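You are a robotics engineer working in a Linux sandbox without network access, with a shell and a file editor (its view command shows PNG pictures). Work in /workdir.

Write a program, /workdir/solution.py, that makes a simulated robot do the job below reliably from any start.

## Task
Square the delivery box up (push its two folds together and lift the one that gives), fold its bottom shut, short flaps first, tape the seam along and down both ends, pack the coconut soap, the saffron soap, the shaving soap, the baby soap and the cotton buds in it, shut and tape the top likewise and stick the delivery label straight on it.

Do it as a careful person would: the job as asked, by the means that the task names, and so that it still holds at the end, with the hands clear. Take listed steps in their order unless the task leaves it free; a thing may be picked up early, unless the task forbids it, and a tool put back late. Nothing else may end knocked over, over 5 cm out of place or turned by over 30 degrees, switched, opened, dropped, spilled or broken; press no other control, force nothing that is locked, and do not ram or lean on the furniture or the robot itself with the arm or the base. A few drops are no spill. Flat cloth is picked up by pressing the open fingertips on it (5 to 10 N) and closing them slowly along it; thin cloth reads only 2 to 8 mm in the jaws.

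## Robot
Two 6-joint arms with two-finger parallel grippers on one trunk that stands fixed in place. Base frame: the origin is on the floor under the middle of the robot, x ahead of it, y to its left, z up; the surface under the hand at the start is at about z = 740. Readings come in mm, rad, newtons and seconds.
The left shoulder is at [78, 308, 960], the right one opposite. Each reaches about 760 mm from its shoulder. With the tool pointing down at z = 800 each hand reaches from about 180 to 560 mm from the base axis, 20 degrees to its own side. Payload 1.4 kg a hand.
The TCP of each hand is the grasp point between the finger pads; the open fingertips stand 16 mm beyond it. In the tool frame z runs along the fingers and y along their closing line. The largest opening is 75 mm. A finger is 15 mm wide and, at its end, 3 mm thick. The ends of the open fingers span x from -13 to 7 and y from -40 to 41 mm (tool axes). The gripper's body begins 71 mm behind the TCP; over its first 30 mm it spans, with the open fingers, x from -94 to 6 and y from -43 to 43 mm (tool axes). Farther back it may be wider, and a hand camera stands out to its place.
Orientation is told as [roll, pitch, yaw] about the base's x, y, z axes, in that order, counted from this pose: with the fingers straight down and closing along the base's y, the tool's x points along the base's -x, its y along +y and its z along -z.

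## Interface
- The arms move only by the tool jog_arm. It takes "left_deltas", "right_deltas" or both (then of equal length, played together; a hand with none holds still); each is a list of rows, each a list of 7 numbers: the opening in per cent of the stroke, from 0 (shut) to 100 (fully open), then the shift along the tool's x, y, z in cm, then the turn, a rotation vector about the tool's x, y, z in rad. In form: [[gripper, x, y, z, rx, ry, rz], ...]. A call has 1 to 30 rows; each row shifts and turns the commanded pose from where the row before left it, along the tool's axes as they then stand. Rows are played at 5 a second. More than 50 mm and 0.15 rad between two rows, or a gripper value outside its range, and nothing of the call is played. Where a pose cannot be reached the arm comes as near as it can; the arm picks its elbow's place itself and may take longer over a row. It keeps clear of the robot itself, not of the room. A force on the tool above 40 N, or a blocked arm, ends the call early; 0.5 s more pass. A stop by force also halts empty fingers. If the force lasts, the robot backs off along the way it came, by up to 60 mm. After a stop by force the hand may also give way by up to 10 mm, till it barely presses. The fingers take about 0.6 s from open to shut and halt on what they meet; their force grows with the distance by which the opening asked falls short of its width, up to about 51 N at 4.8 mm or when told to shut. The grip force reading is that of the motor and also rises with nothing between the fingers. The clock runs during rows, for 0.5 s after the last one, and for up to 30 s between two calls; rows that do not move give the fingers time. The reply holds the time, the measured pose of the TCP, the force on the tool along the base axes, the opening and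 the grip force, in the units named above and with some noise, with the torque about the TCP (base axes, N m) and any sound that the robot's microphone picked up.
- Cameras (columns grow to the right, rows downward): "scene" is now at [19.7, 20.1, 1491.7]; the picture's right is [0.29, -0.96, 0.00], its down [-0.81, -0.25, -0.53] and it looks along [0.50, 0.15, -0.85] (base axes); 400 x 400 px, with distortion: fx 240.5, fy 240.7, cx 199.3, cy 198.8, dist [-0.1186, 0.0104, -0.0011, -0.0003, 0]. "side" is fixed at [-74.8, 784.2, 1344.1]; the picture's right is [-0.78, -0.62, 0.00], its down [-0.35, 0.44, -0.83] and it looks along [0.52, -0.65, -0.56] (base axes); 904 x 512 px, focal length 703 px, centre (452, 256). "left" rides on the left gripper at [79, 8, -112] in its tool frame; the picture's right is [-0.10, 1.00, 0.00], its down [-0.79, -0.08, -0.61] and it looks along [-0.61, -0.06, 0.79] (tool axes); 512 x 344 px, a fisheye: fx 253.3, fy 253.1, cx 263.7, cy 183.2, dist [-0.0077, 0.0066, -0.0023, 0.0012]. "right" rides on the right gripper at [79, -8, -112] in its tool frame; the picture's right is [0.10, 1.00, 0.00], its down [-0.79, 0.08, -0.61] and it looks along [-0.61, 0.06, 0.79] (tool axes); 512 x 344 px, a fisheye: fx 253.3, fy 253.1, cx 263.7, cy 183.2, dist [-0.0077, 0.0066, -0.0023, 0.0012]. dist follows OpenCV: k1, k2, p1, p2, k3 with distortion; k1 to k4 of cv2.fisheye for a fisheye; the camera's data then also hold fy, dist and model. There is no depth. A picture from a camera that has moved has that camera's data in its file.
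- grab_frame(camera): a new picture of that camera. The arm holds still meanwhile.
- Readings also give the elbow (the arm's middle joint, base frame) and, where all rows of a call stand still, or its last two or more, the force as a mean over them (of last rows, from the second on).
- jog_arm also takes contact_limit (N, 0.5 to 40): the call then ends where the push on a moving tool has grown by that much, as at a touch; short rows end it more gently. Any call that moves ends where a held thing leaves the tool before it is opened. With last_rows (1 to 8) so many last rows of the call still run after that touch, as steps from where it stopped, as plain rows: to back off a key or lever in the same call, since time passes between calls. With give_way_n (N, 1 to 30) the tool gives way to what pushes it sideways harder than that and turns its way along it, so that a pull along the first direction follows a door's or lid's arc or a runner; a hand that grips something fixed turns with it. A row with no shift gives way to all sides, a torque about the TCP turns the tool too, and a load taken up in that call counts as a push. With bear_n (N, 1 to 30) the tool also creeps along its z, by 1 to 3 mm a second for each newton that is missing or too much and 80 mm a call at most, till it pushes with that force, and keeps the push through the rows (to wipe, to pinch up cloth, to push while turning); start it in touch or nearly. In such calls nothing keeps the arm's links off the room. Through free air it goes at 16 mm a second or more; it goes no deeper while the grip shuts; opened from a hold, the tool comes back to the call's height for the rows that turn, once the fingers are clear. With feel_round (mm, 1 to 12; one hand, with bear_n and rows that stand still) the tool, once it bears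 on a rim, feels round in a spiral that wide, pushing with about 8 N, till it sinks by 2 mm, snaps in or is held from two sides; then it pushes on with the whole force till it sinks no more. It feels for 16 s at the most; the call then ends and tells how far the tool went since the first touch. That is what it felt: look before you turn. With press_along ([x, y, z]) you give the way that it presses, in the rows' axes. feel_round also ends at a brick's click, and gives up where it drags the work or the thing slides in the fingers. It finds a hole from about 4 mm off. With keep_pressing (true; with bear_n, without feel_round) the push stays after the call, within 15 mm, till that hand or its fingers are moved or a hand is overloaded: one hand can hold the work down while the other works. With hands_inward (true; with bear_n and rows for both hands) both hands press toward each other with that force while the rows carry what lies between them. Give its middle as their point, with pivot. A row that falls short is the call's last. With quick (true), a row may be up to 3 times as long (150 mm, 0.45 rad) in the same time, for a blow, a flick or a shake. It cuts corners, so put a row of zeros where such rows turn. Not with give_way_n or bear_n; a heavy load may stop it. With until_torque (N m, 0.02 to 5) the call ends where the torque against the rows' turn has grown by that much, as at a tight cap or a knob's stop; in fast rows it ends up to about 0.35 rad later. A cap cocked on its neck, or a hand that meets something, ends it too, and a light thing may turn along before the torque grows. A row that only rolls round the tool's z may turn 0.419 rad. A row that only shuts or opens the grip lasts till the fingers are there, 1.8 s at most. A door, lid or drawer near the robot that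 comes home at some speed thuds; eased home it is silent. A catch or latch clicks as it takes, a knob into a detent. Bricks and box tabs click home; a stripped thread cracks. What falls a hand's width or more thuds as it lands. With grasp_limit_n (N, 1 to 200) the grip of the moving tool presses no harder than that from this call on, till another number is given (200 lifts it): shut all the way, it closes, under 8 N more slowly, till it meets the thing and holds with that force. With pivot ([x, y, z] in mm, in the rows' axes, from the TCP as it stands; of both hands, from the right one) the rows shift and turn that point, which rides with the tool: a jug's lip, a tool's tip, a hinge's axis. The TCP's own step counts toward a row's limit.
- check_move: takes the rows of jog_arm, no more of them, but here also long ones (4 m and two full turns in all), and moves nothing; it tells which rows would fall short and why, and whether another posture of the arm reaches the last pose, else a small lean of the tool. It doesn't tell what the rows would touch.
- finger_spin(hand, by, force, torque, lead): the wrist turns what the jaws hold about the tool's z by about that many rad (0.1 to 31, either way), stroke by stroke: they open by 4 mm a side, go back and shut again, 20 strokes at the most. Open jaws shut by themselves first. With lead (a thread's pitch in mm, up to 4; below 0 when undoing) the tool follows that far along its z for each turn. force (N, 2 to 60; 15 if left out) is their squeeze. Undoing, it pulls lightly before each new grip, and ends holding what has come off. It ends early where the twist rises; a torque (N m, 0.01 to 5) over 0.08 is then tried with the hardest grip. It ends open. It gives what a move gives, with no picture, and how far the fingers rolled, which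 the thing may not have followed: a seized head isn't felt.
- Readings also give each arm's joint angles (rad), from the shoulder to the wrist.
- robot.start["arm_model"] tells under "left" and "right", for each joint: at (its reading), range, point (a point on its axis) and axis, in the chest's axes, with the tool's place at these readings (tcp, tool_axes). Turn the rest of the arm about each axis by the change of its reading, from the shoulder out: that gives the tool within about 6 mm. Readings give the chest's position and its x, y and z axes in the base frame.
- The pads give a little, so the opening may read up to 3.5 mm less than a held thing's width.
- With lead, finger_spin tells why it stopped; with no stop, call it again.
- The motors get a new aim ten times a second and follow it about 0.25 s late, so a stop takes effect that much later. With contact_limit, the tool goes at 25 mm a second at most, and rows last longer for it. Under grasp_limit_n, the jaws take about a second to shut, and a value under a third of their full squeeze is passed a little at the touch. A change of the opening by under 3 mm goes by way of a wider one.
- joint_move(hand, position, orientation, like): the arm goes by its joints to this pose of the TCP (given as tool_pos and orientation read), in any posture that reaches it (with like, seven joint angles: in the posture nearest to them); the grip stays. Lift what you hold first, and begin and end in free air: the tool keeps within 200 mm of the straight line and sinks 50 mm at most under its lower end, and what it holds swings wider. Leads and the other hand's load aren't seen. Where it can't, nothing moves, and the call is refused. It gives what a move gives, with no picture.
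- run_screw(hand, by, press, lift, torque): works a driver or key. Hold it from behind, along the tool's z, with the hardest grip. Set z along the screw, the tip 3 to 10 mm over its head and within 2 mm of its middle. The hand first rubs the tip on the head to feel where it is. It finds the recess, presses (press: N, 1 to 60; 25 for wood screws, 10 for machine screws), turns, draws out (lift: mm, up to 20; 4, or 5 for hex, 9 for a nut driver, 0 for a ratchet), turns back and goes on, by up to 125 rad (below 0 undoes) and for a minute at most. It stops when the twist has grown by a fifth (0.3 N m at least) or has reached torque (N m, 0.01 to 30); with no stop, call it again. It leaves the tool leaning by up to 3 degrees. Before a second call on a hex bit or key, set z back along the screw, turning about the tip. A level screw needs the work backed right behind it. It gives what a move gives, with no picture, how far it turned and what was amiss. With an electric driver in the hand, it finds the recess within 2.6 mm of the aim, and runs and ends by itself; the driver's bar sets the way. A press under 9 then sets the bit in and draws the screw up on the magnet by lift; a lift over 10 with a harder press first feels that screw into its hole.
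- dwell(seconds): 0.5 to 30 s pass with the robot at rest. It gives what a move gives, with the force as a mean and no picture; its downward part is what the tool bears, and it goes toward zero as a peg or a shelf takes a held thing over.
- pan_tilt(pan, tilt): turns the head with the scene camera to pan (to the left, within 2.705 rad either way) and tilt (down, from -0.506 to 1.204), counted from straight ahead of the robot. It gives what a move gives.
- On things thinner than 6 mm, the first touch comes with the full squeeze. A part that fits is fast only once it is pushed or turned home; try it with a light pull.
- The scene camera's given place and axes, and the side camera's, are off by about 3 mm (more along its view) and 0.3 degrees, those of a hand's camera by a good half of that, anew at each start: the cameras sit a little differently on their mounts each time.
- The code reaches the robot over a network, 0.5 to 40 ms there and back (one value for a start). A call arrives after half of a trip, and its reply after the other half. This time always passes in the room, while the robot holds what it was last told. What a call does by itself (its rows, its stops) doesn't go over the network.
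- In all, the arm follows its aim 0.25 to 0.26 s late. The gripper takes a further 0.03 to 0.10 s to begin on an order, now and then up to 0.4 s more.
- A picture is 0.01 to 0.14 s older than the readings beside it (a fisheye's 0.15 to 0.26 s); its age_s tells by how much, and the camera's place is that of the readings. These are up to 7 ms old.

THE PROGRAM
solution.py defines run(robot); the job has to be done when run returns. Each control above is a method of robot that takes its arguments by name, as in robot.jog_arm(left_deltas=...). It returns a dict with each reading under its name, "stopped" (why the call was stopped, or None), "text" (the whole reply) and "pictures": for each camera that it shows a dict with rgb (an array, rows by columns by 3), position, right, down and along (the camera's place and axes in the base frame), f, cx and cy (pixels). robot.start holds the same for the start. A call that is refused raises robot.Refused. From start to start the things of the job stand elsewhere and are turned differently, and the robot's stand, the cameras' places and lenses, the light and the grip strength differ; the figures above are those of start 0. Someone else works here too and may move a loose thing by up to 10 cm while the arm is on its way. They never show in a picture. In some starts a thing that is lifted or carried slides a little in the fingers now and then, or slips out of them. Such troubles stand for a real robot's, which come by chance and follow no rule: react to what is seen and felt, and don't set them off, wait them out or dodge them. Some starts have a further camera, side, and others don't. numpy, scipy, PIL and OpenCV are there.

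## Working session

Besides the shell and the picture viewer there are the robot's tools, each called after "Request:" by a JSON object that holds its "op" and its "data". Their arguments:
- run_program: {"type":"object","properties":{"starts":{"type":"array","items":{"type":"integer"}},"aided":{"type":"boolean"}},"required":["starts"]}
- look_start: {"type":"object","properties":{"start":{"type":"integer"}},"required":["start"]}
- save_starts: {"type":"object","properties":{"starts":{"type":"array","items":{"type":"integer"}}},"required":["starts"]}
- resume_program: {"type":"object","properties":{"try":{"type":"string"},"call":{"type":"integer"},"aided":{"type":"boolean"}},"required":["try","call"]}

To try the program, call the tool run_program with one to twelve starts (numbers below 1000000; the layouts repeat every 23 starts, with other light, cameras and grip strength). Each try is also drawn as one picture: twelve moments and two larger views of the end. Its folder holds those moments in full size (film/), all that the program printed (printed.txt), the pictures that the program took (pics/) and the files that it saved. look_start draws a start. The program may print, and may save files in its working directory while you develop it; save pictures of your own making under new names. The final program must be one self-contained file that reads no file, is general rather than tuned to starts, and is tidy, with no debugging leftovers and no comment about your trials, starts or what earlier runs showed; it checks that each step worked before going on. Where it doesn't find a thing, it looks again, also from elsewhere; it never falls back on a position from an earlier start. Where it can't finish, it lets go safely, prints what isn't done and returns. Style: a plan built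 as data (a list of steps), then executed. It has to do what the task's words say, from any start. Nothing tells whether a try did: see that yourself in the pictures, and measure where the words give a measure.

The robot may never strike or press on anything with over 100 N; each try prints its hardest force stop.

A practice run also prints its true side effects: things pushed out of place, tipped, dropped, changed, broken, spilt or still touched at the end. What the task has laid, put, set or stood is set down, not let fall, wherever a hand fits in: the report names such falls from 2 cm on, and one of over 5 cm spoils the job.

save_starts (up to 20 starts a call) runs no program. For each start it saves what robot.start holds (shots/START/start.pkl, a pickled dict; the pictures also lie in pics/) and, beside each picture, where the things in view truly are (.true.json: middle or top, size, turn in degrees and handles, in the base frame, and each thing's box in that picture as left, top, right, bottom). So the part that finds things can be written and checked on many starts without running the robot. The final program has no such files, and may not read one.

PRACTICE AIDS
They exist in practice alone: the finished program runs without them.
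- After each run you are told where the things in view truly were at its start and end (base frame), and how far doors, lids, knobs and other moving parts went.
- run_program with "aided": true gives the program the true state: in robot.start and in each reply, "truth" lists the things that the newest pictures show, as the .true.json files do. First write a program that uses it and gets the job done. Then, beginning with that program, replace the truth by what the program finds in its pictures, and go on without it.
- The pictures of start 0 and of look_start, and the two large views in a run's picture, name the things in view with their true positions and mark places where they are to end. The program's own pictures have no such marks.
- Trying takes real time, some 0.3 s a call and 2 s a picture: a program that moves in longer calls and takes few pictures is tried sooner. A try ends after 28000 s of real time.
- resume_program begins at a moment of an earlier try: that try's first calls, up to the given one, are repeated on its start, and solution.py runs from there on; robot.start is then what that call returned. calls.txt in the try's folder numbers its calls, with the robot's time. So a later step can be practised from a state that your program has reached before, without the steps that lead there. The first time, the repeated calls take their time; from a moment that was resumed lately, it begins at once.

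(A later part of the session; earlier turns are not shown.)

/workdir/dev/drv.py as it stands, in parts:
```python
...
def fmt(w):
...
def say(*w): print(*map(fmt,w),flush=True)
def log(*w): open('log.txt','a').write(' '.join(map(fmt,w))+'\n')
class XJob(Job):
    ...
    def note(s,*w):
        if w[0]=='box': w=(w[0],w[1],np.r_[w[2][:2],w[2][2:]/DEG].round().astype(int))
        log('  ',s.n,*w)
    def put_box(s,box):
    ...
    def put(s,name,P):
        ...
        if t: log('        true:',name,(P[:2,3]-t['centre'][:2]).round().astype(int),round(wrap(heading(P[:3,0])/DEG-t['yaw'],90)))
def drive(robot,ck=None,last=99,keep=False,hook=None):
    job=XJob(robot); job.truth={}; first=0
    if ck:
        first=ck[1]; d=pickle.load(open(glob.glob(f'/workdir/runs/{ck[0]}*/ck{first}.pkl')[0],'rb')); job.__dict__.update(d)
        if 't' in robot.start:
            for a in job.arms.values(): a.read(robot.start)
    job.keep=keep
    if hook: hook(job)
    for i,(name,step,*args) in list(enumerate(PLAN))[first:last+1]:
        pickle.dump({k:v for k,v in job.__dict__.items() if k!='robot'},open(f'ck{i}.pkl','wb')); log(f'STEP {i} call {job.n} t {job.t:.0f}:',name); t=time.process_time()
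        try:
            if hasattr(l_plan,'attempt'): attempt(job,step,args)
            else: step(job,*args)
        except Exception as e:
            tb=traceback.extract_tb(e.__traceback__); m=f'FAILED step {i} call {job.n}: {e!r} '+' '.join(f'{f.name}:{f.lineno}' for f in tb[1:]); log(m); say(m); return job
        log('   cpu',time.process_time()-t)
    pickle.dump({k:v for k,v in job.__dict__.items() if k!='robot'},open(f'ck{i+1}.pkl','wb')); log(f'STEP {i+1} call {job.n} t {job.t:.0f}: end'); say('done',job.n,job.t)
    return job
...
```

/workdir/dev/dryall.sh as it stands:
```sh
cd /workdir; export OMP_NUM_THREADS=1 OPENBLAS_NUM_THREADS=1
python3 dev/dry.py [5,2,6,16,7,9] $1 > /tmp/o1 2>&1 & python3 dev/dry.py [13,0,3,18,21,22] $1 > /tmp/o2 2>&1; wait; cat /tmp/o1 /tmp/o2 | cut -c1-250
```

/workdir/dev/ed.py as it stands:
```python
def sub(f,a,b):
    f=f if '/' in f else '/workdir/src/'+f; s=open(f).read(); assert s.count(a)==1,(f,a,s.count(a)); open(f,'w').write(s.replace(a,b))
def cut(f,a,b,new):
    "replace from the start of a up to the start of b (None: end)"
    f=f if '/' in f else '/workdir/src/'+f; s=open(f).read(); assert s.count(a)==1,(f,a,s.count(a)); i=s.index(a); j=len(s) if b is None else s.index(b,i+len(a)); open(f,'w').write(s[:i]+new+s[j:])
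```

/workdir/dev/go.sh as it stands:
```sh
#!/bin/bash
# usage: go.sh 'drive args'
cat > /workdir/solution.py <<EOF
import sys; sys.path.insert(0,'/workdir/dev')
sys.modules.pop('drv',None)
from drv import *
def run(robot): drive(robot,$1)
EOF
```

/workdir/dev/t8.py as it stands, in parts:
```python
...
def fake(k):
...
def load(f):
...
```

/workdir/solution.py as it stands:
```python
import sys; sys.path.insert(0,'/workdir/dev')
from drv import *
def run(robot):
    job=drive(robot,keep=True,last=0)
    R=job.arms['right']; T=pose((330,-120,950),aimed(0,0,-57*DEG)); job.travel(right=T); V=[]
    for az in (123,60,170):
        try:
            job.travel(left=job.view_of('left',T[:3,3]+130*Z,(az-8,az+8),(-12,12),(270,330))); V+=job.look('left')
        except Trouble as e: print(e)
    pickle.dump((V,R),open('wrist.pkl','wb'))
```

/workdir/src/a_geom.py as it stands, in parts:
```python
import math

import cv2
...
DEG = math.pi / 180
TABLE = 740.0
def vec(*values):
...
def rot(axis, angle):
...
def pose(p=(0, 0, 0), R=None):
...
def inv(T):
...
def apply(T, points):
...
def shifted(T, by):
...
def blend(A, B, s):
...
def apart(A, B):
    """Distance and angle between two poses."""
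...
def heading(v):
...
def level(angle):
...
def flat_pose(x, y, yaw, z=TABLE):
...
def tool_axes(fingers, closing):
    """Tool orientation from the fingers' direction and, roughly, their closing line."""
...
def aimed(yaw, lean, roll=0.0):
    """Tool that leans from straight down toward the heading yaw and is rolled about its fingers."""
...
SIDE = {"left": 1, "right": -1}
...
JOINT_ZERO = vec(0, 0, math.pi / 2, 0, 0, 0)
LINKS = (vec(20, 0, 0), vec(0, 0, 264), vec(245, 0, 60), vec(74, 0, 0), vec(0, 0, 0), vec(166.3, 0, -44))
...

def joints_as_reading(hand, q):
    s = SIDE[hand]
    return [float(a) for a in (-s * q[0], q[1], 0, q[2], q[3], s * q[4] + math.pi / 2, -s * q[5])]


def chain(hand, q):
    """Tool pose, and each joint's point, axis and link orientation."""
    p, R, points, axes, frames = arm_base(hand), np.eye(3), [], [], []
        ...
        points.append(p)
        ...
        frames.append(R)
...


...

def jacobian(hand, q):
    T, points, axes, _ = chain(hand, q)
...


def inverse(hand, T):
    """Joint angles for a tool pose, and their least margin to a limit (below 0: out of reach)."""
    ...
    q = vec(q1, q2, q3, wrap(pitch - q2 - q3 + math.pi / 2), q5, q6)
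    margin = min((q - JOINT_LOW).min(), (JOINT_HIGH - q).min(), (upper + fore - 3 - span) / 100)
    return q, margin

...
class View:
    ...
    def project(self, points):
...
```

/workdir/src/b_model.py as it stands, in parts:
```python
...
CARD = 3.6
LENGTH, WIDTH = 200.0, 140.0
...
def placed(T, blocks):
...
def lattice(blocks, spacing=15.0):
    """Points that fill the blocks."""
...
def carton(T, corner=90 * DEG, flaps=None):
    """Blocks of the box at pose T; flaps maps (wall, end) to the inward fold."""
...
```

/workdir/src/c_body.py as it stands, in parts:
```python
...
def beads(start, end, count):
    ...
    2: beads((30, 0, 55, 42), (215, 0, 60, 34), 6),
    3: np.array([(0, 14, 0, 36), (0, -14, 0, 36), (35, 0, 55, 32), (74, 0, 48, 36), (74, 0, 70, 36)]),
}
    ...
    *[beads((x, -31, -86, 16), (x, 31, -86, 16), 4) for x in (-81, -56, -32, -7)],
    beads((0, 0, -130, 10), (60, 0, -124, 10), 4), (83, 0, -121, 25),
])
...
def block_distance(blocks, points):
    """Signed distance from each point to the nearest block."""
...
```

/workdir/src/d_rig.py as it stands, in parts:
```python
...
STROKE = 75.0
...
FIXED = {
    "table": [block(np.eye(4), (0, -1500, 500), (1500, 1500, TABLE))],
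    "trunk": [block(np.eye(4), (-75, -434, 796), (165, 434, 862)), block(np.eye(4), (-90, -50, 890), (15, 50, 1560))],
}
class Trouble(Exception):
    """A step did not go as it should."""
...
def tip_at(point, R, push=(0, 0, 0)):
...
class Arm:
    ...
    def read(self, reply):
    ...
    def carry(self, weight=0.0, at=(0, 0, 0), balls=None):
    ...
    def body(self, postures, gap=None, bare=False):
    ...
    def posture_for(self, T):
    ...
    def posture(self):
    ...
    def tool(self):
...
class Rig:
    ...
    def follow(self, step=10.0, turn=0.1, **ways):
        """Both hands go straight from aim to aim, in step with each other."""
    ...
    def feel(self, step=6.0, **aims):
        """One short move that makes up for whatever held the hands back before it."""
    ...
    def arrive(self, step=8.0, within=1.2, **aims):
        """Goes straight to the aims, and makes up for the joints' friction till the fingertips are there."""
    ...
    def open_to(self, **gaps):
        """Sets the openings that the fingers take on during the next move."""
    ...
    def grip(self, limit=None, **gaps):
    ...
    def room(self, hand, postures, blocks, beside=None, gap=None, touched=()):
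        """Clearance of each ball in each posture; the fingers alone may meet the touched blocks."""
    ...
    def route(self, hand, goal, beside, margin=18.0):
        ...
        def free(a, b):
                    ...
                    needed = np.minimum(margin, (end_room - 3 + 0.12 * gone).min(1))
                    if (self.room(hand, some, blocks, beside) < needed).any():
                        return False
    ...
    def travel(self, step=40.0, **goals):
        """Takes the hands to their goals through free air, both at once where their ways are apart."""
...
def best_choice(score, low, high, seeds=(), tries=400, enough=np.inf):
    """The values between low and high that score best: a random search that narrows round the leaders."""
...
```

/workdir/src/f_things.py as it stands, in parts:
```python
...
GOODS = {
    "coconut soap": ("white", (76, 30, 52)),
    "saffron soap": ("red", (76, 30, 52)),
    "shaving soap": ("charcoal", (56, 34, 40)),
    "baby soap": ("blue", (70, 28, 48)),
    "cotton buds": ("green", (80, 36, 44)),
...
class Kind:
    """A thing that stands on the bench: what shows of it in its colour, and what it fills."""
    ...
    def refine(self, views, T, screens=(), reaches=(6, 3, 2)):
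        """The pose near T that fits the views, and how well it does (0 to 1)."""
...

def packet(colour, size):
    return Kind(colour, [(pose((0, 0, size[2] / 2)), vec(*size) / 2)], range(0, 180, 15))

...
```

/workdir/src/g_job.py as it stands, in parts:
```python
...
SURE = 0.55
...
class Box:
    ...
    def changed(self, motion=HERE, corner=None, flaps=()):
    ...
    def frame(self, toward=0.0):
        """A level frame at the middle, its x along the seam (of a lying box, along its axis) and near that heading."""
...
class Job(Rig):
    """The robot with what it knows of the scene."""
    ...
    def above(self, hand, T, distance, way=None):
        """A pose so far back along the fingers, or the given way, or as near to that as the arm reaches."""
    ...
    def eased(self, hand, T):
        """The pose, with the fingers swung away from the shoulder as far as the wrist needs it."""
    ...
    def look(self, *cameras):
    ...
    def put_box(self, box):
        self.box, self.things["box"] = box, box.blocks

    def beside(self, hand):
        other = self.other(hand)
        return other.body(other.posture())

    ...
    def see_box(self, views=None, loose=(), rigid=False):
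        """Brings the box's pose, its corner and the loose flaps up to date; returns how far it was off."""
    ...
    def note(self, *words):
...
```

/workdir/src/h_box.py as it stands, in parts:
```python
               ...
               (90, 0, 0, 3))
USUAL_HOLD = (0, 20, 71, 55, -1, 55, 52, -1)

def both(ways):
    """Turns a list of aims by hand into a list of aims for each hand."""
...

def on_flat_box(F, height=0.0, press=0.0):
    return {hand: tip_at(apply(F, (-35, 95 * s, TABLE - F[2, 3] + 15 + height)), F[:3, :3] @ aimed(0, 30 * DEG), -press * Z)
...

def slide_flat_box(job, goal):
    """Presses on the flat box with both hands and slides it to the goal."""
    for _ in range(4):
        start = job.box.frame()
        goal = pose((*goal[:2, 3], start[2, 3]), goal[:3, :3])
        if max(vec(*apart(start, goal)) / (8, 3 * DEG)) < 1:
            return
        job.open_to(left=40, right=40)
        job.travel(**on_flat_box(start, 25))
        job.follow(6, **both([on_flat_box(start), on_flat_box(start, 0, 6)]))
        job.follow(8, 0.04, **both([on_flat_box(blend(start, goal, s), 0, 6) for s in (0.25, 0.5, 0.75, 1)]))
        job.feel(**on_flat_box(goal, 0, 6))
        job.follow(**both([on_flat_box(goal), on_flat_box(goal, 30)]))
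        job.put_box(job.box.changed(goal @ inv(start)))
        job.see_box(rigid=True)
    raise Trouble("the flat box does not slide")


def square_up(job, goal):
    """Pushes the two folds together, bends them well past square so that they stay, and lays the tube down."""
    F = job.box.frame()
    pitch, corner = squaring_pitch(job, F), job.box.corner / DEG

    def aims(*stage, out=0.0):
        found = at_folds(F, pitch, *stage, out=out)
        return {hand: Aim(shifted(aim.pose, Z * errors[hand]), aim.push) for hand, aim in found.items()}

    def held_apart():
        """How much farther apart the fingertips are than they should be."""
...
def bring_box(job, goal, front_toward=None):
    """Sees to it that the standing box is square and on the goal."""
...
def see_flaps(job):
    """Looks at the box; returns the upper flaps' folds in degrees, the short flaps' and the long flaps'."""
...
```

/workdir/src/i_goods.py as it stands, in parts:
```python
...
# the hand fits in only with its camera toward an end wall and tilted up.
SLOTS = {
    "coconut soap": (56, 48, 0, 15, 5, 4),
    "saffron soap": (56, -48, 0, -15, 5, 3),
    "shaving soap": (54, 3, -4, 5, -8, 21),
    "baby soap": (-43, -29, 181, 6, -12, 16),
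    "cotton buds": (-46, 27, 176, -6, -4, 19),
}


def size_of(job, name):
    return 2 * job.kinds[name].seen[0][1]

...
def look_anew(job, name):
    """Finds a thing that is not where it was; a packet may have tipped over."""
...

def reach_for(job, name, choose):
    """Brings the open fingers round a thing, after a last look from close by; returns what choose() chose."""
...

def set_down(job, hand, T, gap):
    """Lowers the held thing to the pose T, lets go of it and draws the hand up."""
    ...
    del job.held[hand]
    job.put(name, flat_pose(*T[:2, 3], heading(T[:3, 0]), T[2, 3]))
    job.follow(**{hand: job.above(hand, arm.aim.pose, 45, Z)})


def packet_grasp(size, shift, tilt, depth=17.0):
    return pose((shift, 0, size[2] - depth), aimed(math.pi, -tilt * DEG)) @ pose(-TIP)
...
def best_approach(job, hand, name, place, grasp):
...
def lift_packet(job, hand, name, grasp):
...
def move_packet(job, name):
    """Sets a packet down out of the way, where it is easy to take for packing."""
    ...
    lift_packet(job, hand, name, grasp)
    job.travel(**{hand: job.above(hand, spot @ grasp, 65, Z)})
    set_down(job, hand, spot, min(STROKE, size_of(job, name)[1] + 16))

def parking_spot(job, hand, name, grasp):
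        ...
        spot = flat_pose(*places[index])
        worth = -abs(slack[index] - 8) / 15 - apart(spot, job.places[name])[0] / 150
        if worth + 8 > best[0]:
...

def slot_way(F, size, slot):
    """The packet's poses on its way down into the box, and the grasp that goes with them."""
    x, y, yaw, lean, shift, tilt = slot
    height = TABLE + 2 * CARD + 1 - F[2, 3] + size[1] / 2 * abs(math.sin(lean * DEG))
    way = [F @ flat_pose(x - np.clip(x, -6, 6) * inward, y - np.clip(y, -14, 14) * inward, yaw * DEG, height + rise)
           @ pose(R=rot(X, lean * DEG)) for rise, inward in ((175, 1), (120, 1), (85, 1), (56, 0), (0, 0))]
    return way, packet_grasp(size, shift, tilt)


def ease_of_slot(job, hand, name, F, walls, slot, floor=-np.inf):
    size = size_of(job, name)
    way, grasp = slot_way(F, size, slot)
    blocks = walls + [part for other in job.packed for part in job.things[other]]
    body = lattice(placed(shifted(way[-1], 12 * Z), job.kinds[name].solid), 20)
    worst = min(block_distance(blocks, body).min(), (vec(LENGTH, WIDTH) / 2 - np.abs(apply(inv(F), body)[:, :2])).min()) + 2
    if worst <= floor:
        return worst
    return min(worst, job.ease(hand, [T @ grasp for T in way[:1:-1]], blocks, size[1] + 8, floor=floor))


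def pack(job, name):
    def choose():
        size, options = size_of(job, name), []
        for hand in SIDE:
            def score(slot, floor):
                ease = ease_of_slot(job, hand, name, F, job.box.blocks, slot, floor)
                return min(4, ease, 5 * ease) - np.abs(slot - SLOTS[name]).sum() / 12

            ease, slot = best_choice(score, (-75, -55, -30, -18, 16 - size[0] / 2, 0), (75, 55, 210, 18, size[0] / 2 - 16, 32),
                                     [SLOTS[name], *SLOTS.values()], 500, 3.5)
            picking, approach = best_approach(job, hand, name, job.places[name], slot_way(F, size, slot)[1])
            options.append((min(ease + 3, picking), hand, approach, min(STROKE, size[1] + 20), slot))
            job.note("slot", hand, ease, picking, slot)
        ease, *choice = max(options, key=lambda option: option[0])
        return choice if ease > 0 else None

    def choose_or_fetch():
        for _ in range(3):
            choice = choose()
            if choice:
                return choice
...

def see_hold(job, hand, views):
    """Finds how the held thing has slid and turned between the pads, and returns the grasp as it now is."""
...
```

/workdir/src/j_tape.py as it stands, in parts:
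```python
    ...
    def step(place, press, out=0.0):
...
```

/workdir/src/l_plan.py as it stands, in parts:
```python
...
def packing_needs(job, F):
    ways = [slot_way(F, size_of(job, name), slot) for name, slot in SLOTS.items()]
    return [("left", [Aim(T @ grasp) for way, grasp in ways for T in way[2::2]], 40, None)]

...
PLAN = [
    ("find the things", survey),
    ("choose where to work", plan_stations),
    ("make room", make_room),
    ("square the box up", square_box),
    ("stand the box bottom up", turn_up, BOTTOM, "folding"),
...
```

```bash
cd /workdir; cat runs/059*/log.txt; cat > /tmp/a.py <<'E'
import sys; sys.path.insert(0,'/workdir/dev')
from t8 import *
V,R=pickle.load(open('/workdir/runs/059_start0/wrist.pkl','rb')); c,r=R.body(R.posture(),R.gap); ims=[]
print(R.posture()/DEG)
for v in V:
    im=cv2.resize(v.rgb,None,fx=2,fy=2,interpolation=cv2.INTER_CUBIC); im=(255*(im/255.)**.55).astype(np.uint8)
    for i in list(range(38,62))+list(range(73,78)):
        w=c[0][i]-v.pose[:3,3]; d=np.linalg.norm(w); A=tool_axes(w,Z); t=np.linspace(0,6.283,30)
        p=v.project(c[0][i]+(np.outer(np.cos(t),A[:,0])+np.outer(np.sin(t),A[:,1]))*r[i]*d/np.sqrt(d*d-r[i]**2))
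        if i>=61 or i<41: cv2.polylines(im,[(p*2+.5).astype(np.int32)],0,(255,255,0),1)
    ims.append(im[20:560,270:770])
cv2.imwrite('/workdir/view/a.jpg',np.hstack(ims)[...,::-1])
E
python3 /tmp/a.py
```

```text
STEP 0 call 0 t 0: find the things
        true: f[-5 5 0] ()
   30 box 0.96 [0 0 0 2]
        true: f[-5 5 0] ()
   30 left 0.90 [0.00 0.90 0.59 3.5 0.22 3.1]
   57 box 0.96 [0 0 0 2]
        true: f[-5 5 0] ()
   57 right 0.90 [-0.45 1.6 -0.13 -2.0 0.71 -1.7]
   57 feeder 0.85 <355 -122 2>
        true: feeder [-5 4] 0
   57 gun 0.78 <601 -81 -76>
   57 coconut soap 0.94 <273 399 123>
        true: coconut soap [-4 7] -1
   57 saffron soap 0.88 <353 459 99>
        true: saffron soap [-4 6] 0
   57 shaving soap 0.82 <361 368 26>
        true: shaving soap [-4 7] 1
   57 baby soap 0.77 <511 468 102>
        true: baby soap [-2 6] 1
   57 cotton buds 0.94 <597 404 103>
        true: cotton buds [-1 5] 0
   cpu 16
STEP 1 call 57 t 102: end
[ 34.17776992  24.04474727  84.05086722  73.01204299   0.92574325
 -22.69996641]
```

View /workdir/view/a.jpg

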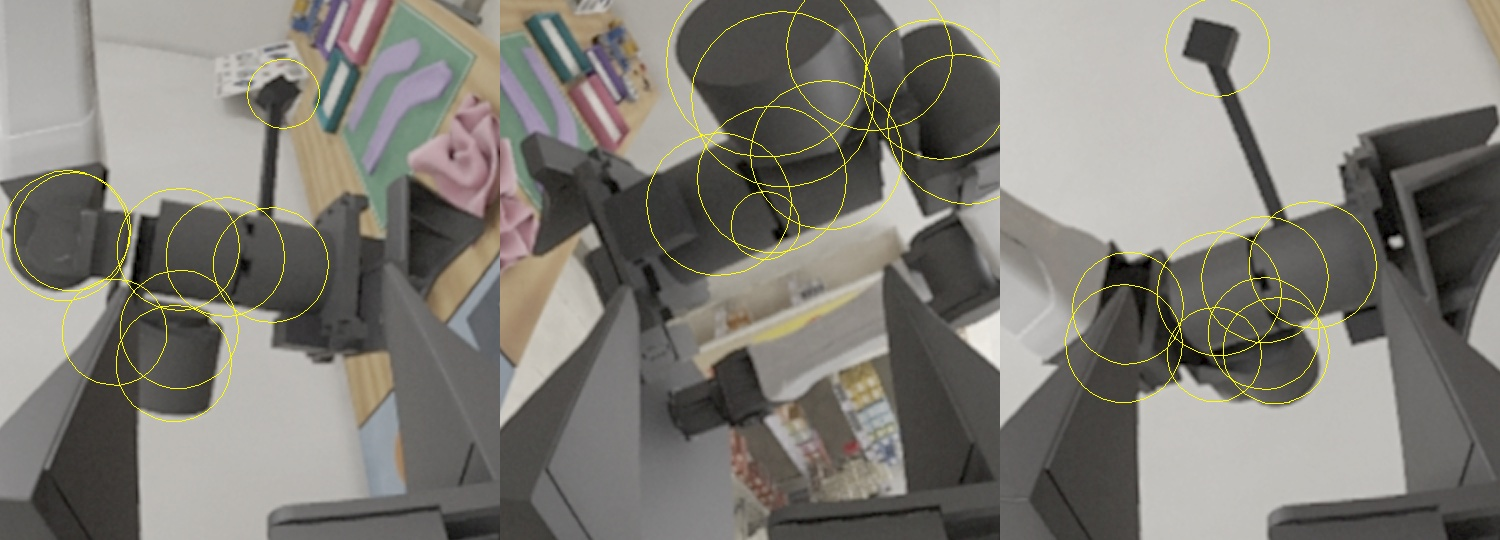

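```bash
cd /workdir; export OMP_NUM_THREADS=1 OPENBLAS_NUM_THREADS=1; PYTHONPATH=dev python3 - <<'E'
from ed import *
sub('c_body.py','(74, 0, 48, 36), (74, 0, 70, 36)]),','(74, 0, 48, 32), (74, 0, 72, 31),\n                 *[(*(vec(74, 0) + 16 * level(k * 60 * DEG)[:2]), 89, 15) for k in range(6)]]),')
sub('c_body.py','(83, 0, -121, 25),','(85, 8, -120, 17), (85, -8, -120, 17),')
sub('i_goods.py','depth=17.0','depth=14.0')
E
cat > dev/slots.py <<'E'
import sys; sys.path.insert(0,'/workdir/dev')
from t8 import *
from scipy.optimize import minimize
job=fake(0); arm=job.arms['left']; S={n[:3]:vec(*s) for n,(c,s) in GOODS.items()}
def rim(s): return np.array([(a,b,c) for a in np.linspace(-1,1,7) for b in (-1,0,1) for c in (0.3,2)])*s/2
walls=[b for k,b in carton(HERE).items() if not(isinstance(k,tuple) and k[1]<0)]
def clear(v,names,full=False):
    F=flat_pose(405,125,v[-1]*DEG,TABLE+LID); done=[]; o=[]
    for n,p in zip(names,v[:-1].reshape(5,6)):
        s=S[n]; way,g=slot_way(F,s,p); G=inv(F)@way[-1]; q,m=arm.posture_for(way[-1]@g); c,rr=arm.body(q,s[1]+8); c=apply(inv(F),c[0])
        r=[(block_distance(walls,c)-rr).min(),(vec(100,70)-abs(apply(G,rim(s))[:,:2])).min()+2,50*min(m,arm.posture_for(way[2]@g)[1])]
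        if done: r+=[(block_distance(done,c)-rr).min()+2,min(block_distance(done,apply(G,rim(s))).min(),min(block_distance([(G@pose(Z*s[2]/2),s/2)],apply(D,rim(2*h)-Z*h[2])).min() for D,h in done))]
        o.append(r); done.append((flat_pose(p[0],p[1],p[2]*DEG,2*CARD-LID+s[2]/2),s/2))
    if full: return [round(min(r),1) for r in o]
    return -np.log(np.exp(-np.concatenate(o)/0.7).sum())*0.7
ML=float(sys.argv[1])
seeds={'A':dict(cot=(50,-48,0,-15,0,10),sha=(-60,-48,180,15,0,12),bab=(55,-5,0,-8,0,8),coc=(-52,10,180,0,0,3),saf=(50,33,0,5,0,3)),
'B':dict(sha=(60,-48,0,-15,0,12),bab=(55,-5,0,-8,0,8),coc=(52,35,0,5,0,3),cot=(-50,-35,180,12,0,10),saf=(-52,20,180,0,0,3)),
'C':dict(sha=(60,-48,0,-15,0,12),coc=(52,42,0,9,0,3),bab=(55,-3,0,-3,0,8),cot=(-50,-35,180,12,0,10),saf=(-52,20,180,0,0,3)),
'D':dict(sha=(-60,-48,180,15,0,12),coc=(-52,42,180,-9,0,3),bab=(-55,-3,180,3,0,8),cot=(50,-35,0,-12,0,10),saf=(52,20,0,0,0,3))}
for k in sys.argv[2]:
    d=seeds[k]; B=[b for n in d for b in ((-90,90),(-60,60),(-90,270),(-ML,ML),(-S[n][0]/2+18,S[n][0]/2-18),(-5,22))]+[(30,90)]
    r=minimize(lambda v:-clear(v,d),np.r_[np.ravel(list(d.values())),63.],bounds=B,method='L-BFGS-B',options=dict(maxiter=120,eps=0.05))
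    print(k,clear(r.x,d,True),round(r.x[-1])); print(dict(zip(d,r.x[:-1].reshape(5,6).round().astype(int).tolist())))
E
python3 dev/slots.py 14 AB > /tmp/o1 & python3 dev/slots.py 14 CD; wait; cat /tmp/o1 | sed 's/np.float64//g'
```

```text
C [np.float64(3.5), np.float64(4.5), np.float64(4.5), np.float64(5.6), np.float64(5.4)] 63
{'sha': [60, -44, -7, -13, 0, 12], 'coc': [52, 41, 0, 11, 0, 3], 'bab': [55, -3, 0, -3, 0, 8], 'cot': [-53, -34, 183, 11, 3, 9], 'saf': [-52, 20, 180, -1, 0, 3]}
D [np.float64(3.6), np.float64(5.1), np.float64(4.3), np.float64(5.7), np.float64(5.6)] 63
{'sha': [-60, -43, 187, 13, 0, 12], 'coc': [-52, 41, 180, -11, 0, 3], 'bab': [-55, -3, 180, 3, 0, 8], 'cot': [53, -33, -3, -12, 3, 9], 'saf': [52, 20, 0, 1, 0, 3]}
A [(4.2), (4.9), (4.8), (8.6), (4.5)] 63
{'cot': [52, -44, -5, -14, 0, 8], 'sha': [-61, -41, 191, 12, 0, 13], 'bab': [56, -7, -4, -9, 0, 8], 'coc': [-52, 10, 180, 0, 0, 3], 'saf': [50, 44, 0, 12, 0, 1]}
B [(3.2), (4.5), (4.5), (5.3), (9.1)] 63
{'sha': [60, -45, -6, -14, -1, 12], 'bab': [55, -8, -3, -9, 0, 8], 'coc': [52, 42, 0, 12, 0, 3], 'cot': [-54, -33, 184, 11, 4, 8], 'saf': [-52, 19, 180, -3, 0, 3]}
```

```bash
cd /workdir; export OMP_NUM_THREADS=1 OPENBLAS_NUM_THREADS=1; cat > /tmp/a.py <<'E'
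import sys; sys.path.insert(0,'/workdir/dev')
from t8 import *
job=fake(0); arm=job.arms['left']; S={n[:3]:vec(*s) for n,(c,s) in GOODS.items()}
walls=[b for k,b in carton(HERE).items() if not(isinstance(k,tuple) and k[1]<0)]
def ev(n,p,yaw):
    F=flat_pose(405,125,yaw*DEG,TABLE+LID); s=S[n]; way,g=slot_way(F,s,p); q,m=arm.posture_for(way[-1]@g); c,rr=arm.body(q,s[1]+8); d=block_distance(walls,apply(inv(F),c[0]))-rr
    return vec(d[:38].min(),d[38:57].min(),d[57:63].min(),d[63:].min(),100*arm.posture_for(way[2]@g)[1])
for yaw in (50,63,76):
  for n,(x,y,a) in dict(sha=(62,-43,0),coc=(51,43,0),bab=(53,1,0),cot=(-50,-36,180),saf=(-51,15,180)).items():
    sc,v=best_choice(lambda v,f:min(9,(ev(n,(x,y,a,*v),yaw)+(5,5,0,0,0)).min())-abs(v[0])/10-abs(v[1])/10-abs(v[2])/20,(-15,-12,0),(15,12,25),tries=500)
    print(yaw,n,fmt(v),fmt(ev(n,(x,y,a,*v),yaw)))
E
python3 /tmp/a.py
```

```text
50 sha [-12 -1.3 10] [-1.9 3.5 3.0 16 31]
50 coc [11 0.23 0.00] [2.0 6.0 7.0 7.0 24]
50 bab [-0.46 3.7 8.0] [23 21 9.0 14 30]
50 cot [9.5 8.2 8.6] [1.1 6.6 6.1 16 67]
50 saf [0.14 0.00 3.5] [8.7 7.6 9.0 19 46]
63 sha [-12 0.62 11] [-1.8 3.6 3.2 13 54]
63 coc [11 0.73 0.00] [2.3 6.4 7.2 7.2 23]
63 bab [-0.15 3.9 8.1] [24 22 9.0 11 51]
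63 cot [15 -5.8 18] [6.7 14 8.9 8.9 66]
63 saf [0.14 0.00 3.5] [8.7 7.7 9.0 20 48]
76 sha [-12 -0.01 11] [-2.0 3.3 3.0 11 74]
76 coc [11 0.10 0.00] [2.0 6.1 7.0 7.0 24]
76 bab [-0.28 3.7 7.9] [23 21 9.0 9.3 47]
76 cot [14 0.02 19] [4.1 11 9.2 9.9 41]
76 saf [0.02 -0.04 3.5] [9.0 8.0 9.0 21 29]
```

```bash
cd /workdir; export OMP_NUM_THREADS=1 OPENBLAS_NUM_THREADS=1; PYTHONPATH=dev python3 - <<'E'
from ed import *
sub('c_body.py','beads((0, 0, -130, 10), (60, 0, -124, 10), 4)','beads((0, 0, -130, 8), (64, 0, -124, 9), 5)')
cut('a_geom.py','def jacobian','def inverse','''def wrist_radius(postures):
    """How far the wrist stands out from the shoulder's upright axis."""
    angles = np.cumsum(postures[:, 1:4] - JOINT_ZERO[1:4], axis=1)
    return LINKS[0][0] + np.cos(angles) @ np.array(LINKS)[1:4, 0] + np.sin(angles) @ np.array(LINKS)[1:4, 2]


''')
cut('a_geom.py','def joints_as_reading','def chain','')
sub('d_rig.py','''(self.room(hand, some, blocks, beside) < needed).any():''','''wrist_radius(some).min() < 70 or (self.room(hand, some, blocks, beside) < needed).any():''')
sub('a_geom.py','''(upper + fore - 3 - span) / 100)''','''(upper + fore - 3 - span) / 100,
                 (math.hypot(*wrist[:2]) - 80) / 100)''')
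cut('i_goods.py','SLOTS = {','def size_of','''SLOTS = {
    "shaving soap": (60, -39, 0, -11, 0, 13),
    "coconut soap": (51, 42, 0, 11, 0, 1),
    "baby soap": (53, 2, 0, 0, 4, 9),
    "cotton buds": (-50, -33, 180, 12, 0, 17),
    "saffron soap": (-51, 16, 180, 0, 0, 4),
}
BOX_FLOOR = 2 * CARD


''')
cut('i_goods.py','def slot_way','def see_hold','''def slot_way(F, size, slot):
    """The packet's poses on its way down the middle of the box and across to its slot, and the grasp for them."""
    x, y, yaw, lean, shift, tilt = slot
    height = TABLE + BOX_FLOOR - F[2, 3] + size[1] / 2 * abs(math.sin(lean * DEG))
    way = [F @ flat_pose(x - inward * np.clip(x, -3, 3), y - inward * 1.5 * lean * math.cos(yaw * DEG), yaw * DEG, height + rise)
           @ pose(R=rot(X, lean * DEG)) for rise, inward in ((180, 1), (125, 1), (85, 1), (60, 1), (14, 1), (0, 0))]
    return way, packet_grasp(size, shift, tilt)


def ease_of_slot(job, hand, name, F, slot, floor=-np.inf):
    size = size_of(job, name)
    way, grasp = slot_way(F, size, slot)
    blocks = job.box.blocks + [part for other in job.packed for part in job.things[other]]
    body = lattice([part for T in (way[-2], shifted(way[-1], 12 * Z)) for part in placed(T, job.kinds[name].solid)], 20)
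    worst = min(block_distance(blocks, body).min(), (vec(LENGTH, WIDTH) / 2 - np.abs(apply(inv(F), body)[:, :2])).min())
    if worst <= floor:
        return worst
    return min(worst, 2 + job.ease(hand, [T @ grasp for T in way[:1:-1]], blocks, size[1] + 4, floor=floor))


def pack(job, name):
    """Sets a packet into its slot, or as near to that as the packets before it allow."""
    def score(slot, floor):
        ease = ease_of_slot(job, hand, name, F, slot, floor)
        return min(4, ease, 5 * ease) - np.abs(slot - SLOTS[name]).sum() / 12

    def choose():
        for _ in range(3):
            size = size_of(job, name)
            ease, slot = best_choice(score, (-75, -55, -30, -18, 16 - size[0] / 2, 0), (75, 55, 210, 18, size[0] / 2 - 16, 32),
                                     [SLOTS[name], *SLOTS.values()], 500, 3.5)
            picking, approach = best_approach(job, hand, name, job.places[name], slot_way(F, size, slot)[1])
            job.note("slot", ease, picking, slot)
            if ease_of_slot(job, hand, name, F, slot) < -3:
                raise Trouble(f"the box has no room for the {name}")
            if picking > 0:
                return hand, approach, min(STROKE, size[1] + 20), slot
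            move_packet(job, name)
        raise Trouble(f"the {name} cannot be held so that it goes into the box")

    hand, F = "left", bring_box(job, job.stations["packing"])
    slot = reach_for(job, name, choose)[1]
    size = size_of(job, name)
    way, grasp = slot_way(F, size, slot)
    lift_packet(job, hand, name, grasp)
    job.travel(left=job.eased(hand, way[0] @ grasp))
    views = job.look("scene", *SIDE)
    job.see_box(views, rigid=True)
    way = slot_way(job.box.frame(heading(F[:3, 0])), size, slot)[0]
    grasp = see_hold(job, hand, views[1:])
    job.follow(left=[job.eased(hand, T @ grasp) for T in way[:3]])
    job.arrive(left=way[3] @ grasp)
    job.follow(8, left=way[4] @ grasp)
    set_down(job, hand, way[5], size[1] + 8, 22)
    job.kinds[name] = packet(GOODS[name][0], size, BOX_FLOOR)
    job.packed[name] = inv(job.box.pose) @ job.places.pop(name)
    job.follow(15, left=[job.eased(hand, T @ grasp) for T in way[3::-1]])
    job.grip(left=STROKE)
    see_packed(job, job.look("scene", *SIDE))


def see_packed(job, views):
    """Finds how the packets now stand in the box."""
    job.see_box(views, rigid=True)
    for name, T in job.packed.items():
        seen, score = job.kinds[name].refine(views, job.box.pose @ T, job.blocks([name]), (9, 5, 3))
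        job.note("packed", name, score, apart(seen, job.box.pose @ T), inv(job.box.frame(1.2)) @ seen)
        if score > 0.4:
            job.packed[name] = inv(job.box.pose) @ seen
    job.put_box(job.box)


''')
sub('i_goods.py','def set_down(job, hand, T, gap):','def set_down(job, hand, T, gap, rise=45):')
sub('i_goods.py','arm.aim.pose, 45, Z)','arm.aim.pose, rise, Z)')
sub('i_goods.py','heading(T[:3, 0]), T[2, 3]))','heading(T[:3, 0])))')
sub('f_things.py','''def packet(colour, size):
    return Kind(colour, [(pose((0, 0, size[2] / 2))''','''def packet(colour, size, base=0.0):
    return Kind(colour, [(pose((0, 0, base + size[2] / 2))''')
sub('g_job.py','''box, box.blocks

''','''box, box.blocks
        for name, T in self.packed.items():
            self.things[name] = placed(box.pose @ T, self.kinds[name].solid)

''')
sub('l_plan.py','for T in way[2::2]]','for T in way[2::3]]')
E
dev/dryall.sh
```

```text
5 FAILED step 24: Trouble('the left hand cannot reach [349. 254. 910.]') stick_label:117 follow:186 order:104
2 ok calls 485 pics 114 t 1009 cpu 45 {}
6 FAILED step 14: Trouble('the baby soap cannot be moved to a free place') pack:219 reach_for:54 choose:215 move_packet:147 reach_for:54 choose:144
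16 ok calls 492 pics 115 t 1021 cpu 46 {}
7 FAILED step 19: Trouble('no hand reaches a flap to turn the box by') fold_long_flaps:153 bring_box:242 swing_box:208
9 ok calls 497 pics 115 t 1035 cpu 47 {('arms', 'slide_flat_box'): 13}
13 ok calls 486 pics 114 t 1015 cpu 45 {}
0 ok calls 478 pics 113 t 1000 cpu 41 {}
3 ok calls 490 pics 114 t 1032 cpu 49 {}
18 ok calls 500 pics 115 t 1043 cpu 45 {}
21 ok calls 492 pics 114 t 1044 cpu 36 {}
22 FAILED step 24: Trouble('no free way for the right arm') stick_label:87 watch_box:121 travel:308 route:271
```

```bash
cd /workdir; dev/go.sh "ck=('059',1),keep=True"
```

```text
(no output)
```

Request:
{"op": "resume_program", "data": {"try": "059_start0", "call": 57, "aided": true}}

```text
start 0: the program ran to its end; ended at 118 s after 8 calls; force stops 0; side effects: none; picture: runs/060_start0/film.png
truly, at the start (base frame, mm): delivery box middle [358.0, 175.0, 742.0], turned -89.0 degrees; coconut soap middle [277.0, 392.0, 766.0], turned -56.0 degrees; delivery box inside top [313.0, 174.0, 813.0], turned -89.0 degrees; saffron soap middle [357.0, 453.0, 766.0], turned -81.0 degrees; shaving soap middle [365.0, 361.0, 760.0], turned 25.0 degrees; baby soap middle [513.0, 462.0, 764.0], turned 101.0 degrees; cotton buds middle [598.0, 399.0, 762.0], turned 103.0 degrees; delivery label middle [360.0, -126.0, 815.0], turned -88.0 degrees; delivery box back bottom flap middle [273.0, 34.0, 751.0], turned to 0.0 degrees (shut 90.0, open 0.0); delivery box back wall middle [359.0, 35.0, 751.0], turned to 178.0 degrees (shut 90.0, open 0.0); display hook middle [352.0, 542.0, 751.0], turned -87.0 degrees; delivery box front bottom flap middle [271.0, 174.0, 742.0], turned to 0.0 degrees (shut 90.0,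 open 0.0); label feeder middle [398.0, -125.0, 777.0], turned -88.0 degrees; delivery box back top flap middle [446.0, 36.0, 751.0], turned to 0.0 degrees (shut 90.0, open 0.0); red price ticket middle [465.0, 535.0, 755.0], turned -87.0 degrees; delivery box left bottom flap middle [275.0, 204.0, 748.0], turned to 0.0 degrees (shut 90.0, open 0.0)
truly, at the end (base frame, mm): delivery box middle [358.0, 175.0, 742.0], turned -89.0 degrees; coconut soap middle [277.0, 392.0, 766.0], turned -56.0 degrees; delivery box inside top [313.0, 174.0, 813.0], turned -89.0 degrees; saffron soap middle [440.0, 461.0, 766.0], turned -82.0 degrees; shaving soap middle [365.0, 361.0, 760.0], turned 25.0 degrees; baby soap middle [513.0, 462.0, 764.0], turned 101.0 degrees; cotton buds middle [598.0, 399.0, 762.0], turned 103.0 degrees; delivery label middle [360.0, -126.0, 815.0], turned -88.0 degrees; display hook middle [352.0, 542.0, 751.0], turned -87.0 degrees; red price ticket middle [465.0, 535.0, 755.0], turned -87.0 degrees; display hook middle [352.0, 603.0, 751.0], turned -92.0 degrees; thumb nut middle [465.0, 605.0, 747.0], turned -90.0 degrees; display hook middle [352.0, 659.0, 751.0], turned -88.0 degrees; square upright middle [555.0, 575.0, 828.0], turned -90.0 degrees; thumb nut middle [465.0, 660.0, 747.0], turned -90.0 degrees; upright holder middle [555.0, 605.0, 755.0], turned -90.0 degrees
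truly, parts that move: delivery box back bottom flap turns from 90 (shut) to 0 (open) degrees: 0 at the start, 0 to 0 on the way, 0 at the end; delivery box back wall turns from 90 (shut) to 0 (open) degrees: 178 at the start, 178 to 178 on the way, 178 at the end; delivery box front bottom flap turns from 90 (shut) to 0 (open) degrees: 0 at the start, 0 to 0 on the way, 0 at the end; delivery box back top flap turns from 90 (shut) to 0 (open) degrees: 0 at the start, 0 to 0 on the way, 0 at the end; delivery box left bottom flap turns from 90 (shut) to 0 (open) degrees: 0 at the start, 0 to 0 on the way, 0 at the end; delivery box left wall turns from 90 (shut) to 0 (open) degrees: 2 at the start, 2 to 2 on the way, 2 at the end; delivery box left top flap turns from 90 (shut) to 0 (open) degrees: 0 at the start, 0 to 0 on the way, 0 at the end; delivery box front top flap turns from 90 (shut) to 0 (open) degrees: 0 at the start, 0 to 0 on the way, 0 at the end
FAILED step 2 call 65: Trouble('the fingers missed the saffron soap') make_room:112 move_packet:148 lift_packet:117
```

```bash
cd /workdir; cat runs/060*/log.txt; cat runs/060*/calls.txt | cut -c1-150 | tail -9
```

```text
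STEP 1 call 57 t 102: choose where to work
   57 station taping 9.6 [399 116 -2.3]
   57 station folding 16 [381 85 90]
   57 station packing 16 [400 110 70]
   57 station laying 12 [400 243 4.7]
   57 station squaring 11 [388 177 2.6]
   cpu 3.1
STEP 2 call 57 t 102: make room
   57 move saffron soap left 10 [-1.0 0.00 0.00 0.00] 7.3 <297 526 -75>
   60 close look saffron soap 0.95 (1.3 0.02)
        true: saffron soap [-4 7] -1
FAILED step 2 call 65: Trouble('the fingers missed the saffron soap') make_room:112 move_packet:148 lift_packet:117
57 101.7 s grab_frame
58 110.7 s jog_arm
59 112.0 s dwell
60 112.0 s grab_frame
61 113.6 s jog_arm
62 115.3 s jog_arm
63 116.0 s jog_arm
64 116.7 s jog_arm
65 117.8 s jog_arm
```

```bash
cd /workdir; export OMP_NUM_THREADS=1 OPENBLAS_NUM_THREADS=1; PYTHONPATH=dev python3 - <<'E'
from ed import *
sub('h_box.py','USUAL_HOLD = (0, 20, 71, 55, -1, 55, 52, -1)','USUAL_HOLD = (10, 25, 71, 58, -1, 56, 48, -1)')
cut('i_goods.py','def reach_for','def set_down','''def still_there(job, hand, name):
    """Looks at a thing from close by, corrects its place, and tells whether it has stayed near that."""
    expected = job.places.pop(name)
    seen, score = job.kinds[name].refine(job.look(hand), expected, job.blocks([name]), (12, 6, 3))
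    job.note("close look", name, score, apart(seen, expected))
    if score > SURE - 0.1:
        job.put(name, seen)
    return name in job.places and max(vec(*apart(seen, expected)) / (8, 9 * DEG)) < 1


def reach_for(job, name, choose):
    """Brings the open fingers round a thing, watching it on the way; returns the hand and the rest of the choice."""
    for _ in range(5):
        if name not in job.places:
            look_anew(job, name)
        hand, approach, gap, *rest = choose()
        start = job.above(hand, job.places[name] @ approach, 85)
        job.open_to(**{hand: STROKE})
        job.travel(**{hand: start})
        for distance in (36, 0):
            if not still_there(job, hand, name):
                break
            job.open_to(**{hand: gap})
            job.arrive(**{hand: job.above(hand, job.places[name] @ approach, distance)})
        else:
            if still_there(job, hand, name):
                return hand, *rest
        job.follow(**{hand: start})
    raise Trouble(f"the {name} is not to be found twice in one place")


''')
s=open('src/l_plan.py').read()
s+='''

def let_go(job):
    """Takes the pushes off, opens the fingers that carry nothing, and draws the hands back."""
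    for hand, arm in job.arms.items():
        if hand in job.held and job.held[hand][0] != "label" and arm.gap < 10:
            del job.held[hand]
            arm.carry()
    job.follow(**{hand: arm.tool() for hand, arm in job.arms.items()})
    for hand, arm in job.arms.items():
        if hand not in job.held and arm.opening < arm.gap - 0.8:
            job.grip(**{hand: min(STROKE, arm.gap + 14)})
        if job.room(hand, arm.posture(), job.blocks()).min() < 12:
            job.follow(6, **{hand: job.above(hand, arm.aim.pose, 40, Z if hand in job.held else None)})


def recover(job):
    """After a step has gone wrong: frees the hands, puts a held packet down and looks at the box again."""
    let_go(job)
    for hand, (name, grasp) in list(job.held.items()):
        if name in GOODS:
            put_aside(job, hand, parking_spot(job, hand, name, grasp)[1])
    if job.stations:
        see_flaps(job) if job.box.upper_end else job.see_box()


def attempt(job, step, arguments, tries=4):
    for tried in range(tries):
        try:
            if tried:
                recover(job)
            return step(job, *arguments)
        except (Trouble, job.robot.Refused) as trouble:
            job.note("TROUBLE", trouble)
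            if tried == tries - 1:
                raise


def run(robot):
    job = Job(robot)
    for index, (_, step, *arguments) in enumerate(PLAN):
        try:
            attempt(job, step, arguments)
        except (Trouble, robot.Refused) as trouble:
            print(f"Stopped because {trouble}. Not done: {'; '.join(words for words, *_ in PLAN[index:])}.")
            for last in (recover, put_gun_back, stand_clear):
                with contextlib.suppress(Trouble, robot.Refused):
                    last(job)
            return
'''
open('src/l_plan.py','w').write(s)
sub('a_geom.py','import math\n','import contextlib\nimport math\n')
sub('i_goods.py','''    job.travel(**{hand: job.above(hand, spot @ grasp, 65, Z)})
''','''    put_aside(job, hand, spot)


def put_aside(job, hand, spot):
    name, grasp = job.held[hand]
    if spot is None:
        raise Trouble(f"the bench has no free place for the {name}")
    job.travel(**{hand: job.above(hand, spot @ grasp, 65, Z)})
''')
sub('i_goods.py','apart(spot, job.places[name])[0] / 150','apart(spot, job.places.get(name, job.arms[hand].reading))[0] / 150')
sub('dev/drv.py','''            if hasattr(l_plan,'attempt'): attempt(job,step,args)
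            else: step(job,*args)''','''            attempt(job,step,args,tries)''')
sub('dev/drv.py','hook=None)','hook=None,tries=1)')
sub('dev/drv.py','''        log('  ',s.n,*w)''','''        if w[0]=='TROUBLE': w+=(' '.join(f'{f.name}:{f.lineno}' for f in traceback.extract_tb(w[1].__traceback__)[1:]),); say(s.n,*w)
        log('  ',s.n,*w)''')
sub('dev/drv.py',"log(m); say(m); return job","log(m); say(m if not isinstance(e,Trouble) else m[:24]); return job")
E
python3 dev/dry.py [0]
```

```text
0 ok calls 467 pics 128 t 980 cpu 36 {}
```

Request:
{"op": "resume_program", "data": {"try": "059_start0", "call": 57, "aided": true}}

```text
start 0: the program ran to its end; ended at 169 s after 42 calls; force stops 0; side effects: none; picture: runs/061_start0/film.png
truly, at the start (base frame, mm): delivery box middle [358.0, 175.0, 742.0], turned -89.0 degrees; coconut soap middle [277.0, 392.0, 766.0], turned -56.0 degrees; delivery box inside top [313.0, 174.0, 813.0], turned -89.0 degrees; saffron soap middle [357.0, 453.0, 766.0], turned -81.0 degrees; shaving soap middle [365.0, 361.0, 760.0], turned 25.0 degrees; baby soap middle [513.0, 462.0, 764.0], turned 101.0 degrees; cotton buds middle [598.0, 399.0, 762.0], turned 103.0 degrees; delivery label middle [360.0, -126.0, 815.0], turned -88.0 degrees; delivery box back bottom flap middle [273.0, 34.0, 751.0], turned to 0.0 degrees (shut 90.0, open 0.0); delivery box back wall middle [359.0, 35.0, 751.0], turned to 178.0 degrees (shut 90.0, open 0.0); display hook middle [352.0, 542.0, 751.0], turned -87.0 degrees; delivery box front bottom flap middle [271.0, 174.0, 742.0], turned to 0.0 degrees (shut 90.0, open 0.0); label feeder middle [398.0, -125.0, 777.0], turned -88.0 degrees; delivery box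 back top flap middle [446.0, 36.0, 751.0], turned to 0.0 degrees (shut 90.0, open 0.0); red price ticket middle [465.0, 535.0, 755.0], turned -87.0 degrees; delivery box left bottom flap middle [275.0, 204.0, 748.0], turned to 0.0 degrees (shut 90.0, open 0.0)
truly, at the end (base frame, mm): delivery box middle [358.0, 175.0, 742.0], turned -89.0 degrees; coconut soap middle [277.0, 392.0, 766.0], turned -56.0 degrees; delivery box inside top [313.0, 174.0, 813.0], turned -89.0 degrees; saffron soap middle [357.0, 453.0, 766.0], turned -81.0 degrees; shaving soap middle [457.0, 396.0, 760.0], turned -95.0 degrees; baby soap middle [513.0, 462.0, 764.0], turned 101.0 degrees; cotton buds middle [598.0, 399.0, 762.0], turned 103.0 degrees; delivery label middle [360.0, -126.0, 815.0], turned -88.0 degrees; delivery box left bottom flap middle [275.0, 204.0, 748.0], turned to 0.0 degrees (shut 90.0, open 0.0); delivery box left wall middle [357.0, 205.0, 748.0], turned to 2.0 degrees (shut 90.0, open 0.0); delivery box front bottom flap middle [271.0, 174.0, 742.0], turned to 0.0 degrees (shut 90.0, open 0.0); delivery box left top flap middle [440.0, 206.0, 748.0], turned to 0.0 degrees (shut 90.0, open 0.0); delivery box front top flap middle [444.0, 176.0, 742.0], turned to 0.0 degrees (shut 90.0, open 0.0); label feeder middle [398.0, -125.0, 777.0], turned -88.0 degrees; delivery box back bottom flap middle [273.0, 34.0, 751.0], turned to 0.0 degrees (shut 90.0, open 0.0); delivery box back wall middle [359.0, 35.0, 751.0], turned to 178.0 degrees (shut 90.0, open 0.0)
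truly, parts that move: delivery box back bottom flap turns from 90 (shut) to 0 (open) degrees: 0 at the start, 0 to 0 on the way, 0 at the end; delivery box back wall turns from 90 (shut) to 0 (open) degrees: 178 at the start, 178 to 178 on the way, 178 at the end; delivery box front bottom flap turns from 90 (shut) to 0 (open) degrees: 0 at the start, 0 to 0 on the way, 0 at the end; delivery box back top flap turns from 90 (shut) to 0 (open) degrees: 0 at the start, 0 to 0 on the way, 0 at the end; delivery box left bottom flap turns from 90 (shut) to 0 (open) degrees: 0 at the start, 0 to 0 on the way, 0 at the end; delivery box left wall turns from 90 (shut) to 0 (open) degrees: 2 at the start, 2 to 2 on the way, 2 at the end; delivery box left top flap turns from 90 (shut) to 0 (open) degrees: 0 at the start, 0 to 0 on the way, 0 at the end; delivery box front top flap turns from 90 (shut) to 0 (open) degrees: 0 at the start, 0 to 0 on the way, 0 at the end
99 TROUBLE a hand could not go all the way square_box:125 slide_flat_box:56 travel:317 follow:191 play:174
FAILED step 3 call 99: S
```

```bash
cd /workdir; cat runs/061*/log.txt | tail -n +7
```

```text
   cpu 3.2
STEP 2 call 57 t 102: make room
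   57 move shaving soap left 10 [1.0 0.00 0.00 0.00] 7.3 <430 441 -166>
   60 close look shaving soap 0.83 (1.9 0.02)
        true: shaving soap [-6 7] 0
   65 close look shaving soap -0.00 (0.00 0.00)
   73 shaving soap 0.78 <443 375 23>
        true: shaving soap [-5 7] 0
   73 move shaving soap left 10 [1.0 0.00 0.00 0.00] 7.6 <454 401 85>
   76 close look shaving soap 0.79 (0.99 0.01)
        true: shaving soap [-6 6] 0
   80 close look shaving soap 0.85 (0.35 0.01)
        true: shaving soap [-6 6] 1
   84 close look shaving soap 0.72 (1.7 0.01)
        true: shaving soap [-7 8] 1
   cpu 4.3
STEP 3 call 92 t 154: square the box up
   98 box 0.95 [-2 -1 0 3]
        true: f[-6 4 0] b[-6 5 2] l[-6 5 1] ()
  ! 99 jog_arm ["left hand out of reach, approached as far as the arm can: row 22 (row 22: the arm would meet the robot's body; short by 4.0 mm and 0.07 rad)"]
   99 TROUBLE a hand could not go all the way square_box:125 slide_flat_box:56 travel:317 follow:191 play:174
FAILED step 3 call 99: Stopped('a hand could not go all the way') attempt:219 square_box:125 slide_flat_box:56 travel:317 follow:191 play:174
```

```bash
cd /workdir; export OMP_NUM_THREADS=1 OPENBLAS_NUM_THREADS=1; PYTHONPATH=dev python3 - <<'E'
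from ed import *
sub('d_rig.py','(-75, -434, 796), (165, 434, 862)','(-75, -440, 790), (173, 440, 868)')
cut('h_box.py','def on_flat_box','def square_up','''def slide_flat_box(job, goal):
    """Presses on the flat box with both hands and slides it to the goal."""
    def pressing(values, F, height=0.0, force=0.0):
        return {hand: tip_at(apply(F, (x, y * s, TABLE - F[2, 3] + 13 + height)), F[:3, :3] @ aimed(0, lean * DEG), -force * Z)
                for (hand, s), (x, y, lean) in zip(SIDE.items(), np.reshape(values, (2, 3)))}

    def score(values, floor):
        ways = both([pressing(values, F, 25) for F in (start, goal)])
        return min(job.ease(hand, aims, job.blocks(["box"]), 40, floor=floor) for hand, aims in ways.items())

    for _ in range(4):
        start = job.box.frame()
        goal = pose((*goal[:2, 3], start[2, 3]), goal[:3, :3])
        if max(vec(*apart(start, goal)) / (8, 3 * DEG)) < 1:
            return
        values = best_choice(score, (-45, 85, 0) * 2, (45, 140, 40) * 2, [(0, 115, 10) * 2], 200, 20)[1]
        job.open_to(left=40, right=40)
        job.travel(**pressing(values, start, 25))
        job.follow(6, **both([pressing(values, start), pressing(values, start, 0, 6)]))
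        job.follow(8, 0.04, **both([pressing(values, blend(start, goal, s), 0, 6) for s in (0.25, 0.5, 0.75, 1)]))
        job.feel(**pressing(values, goal, 0, 6))
        job.follow(**both([pressing(values, goal), pressing(values, goal, 30)]))
        job.put_box(job.box.changed(goal @ inv(start)))
        job.see_box(rigid=True)
    raise Trouble("the flat box does not slide")


''')
sub('dev/drv.py','''job.__dict__.update(d)
''','''job.__dict__.update(d); job.things.update(FIXED)
''')
E
dev/go.sh "ck=('061',3),keep=True"
```

```text
(no output)
```

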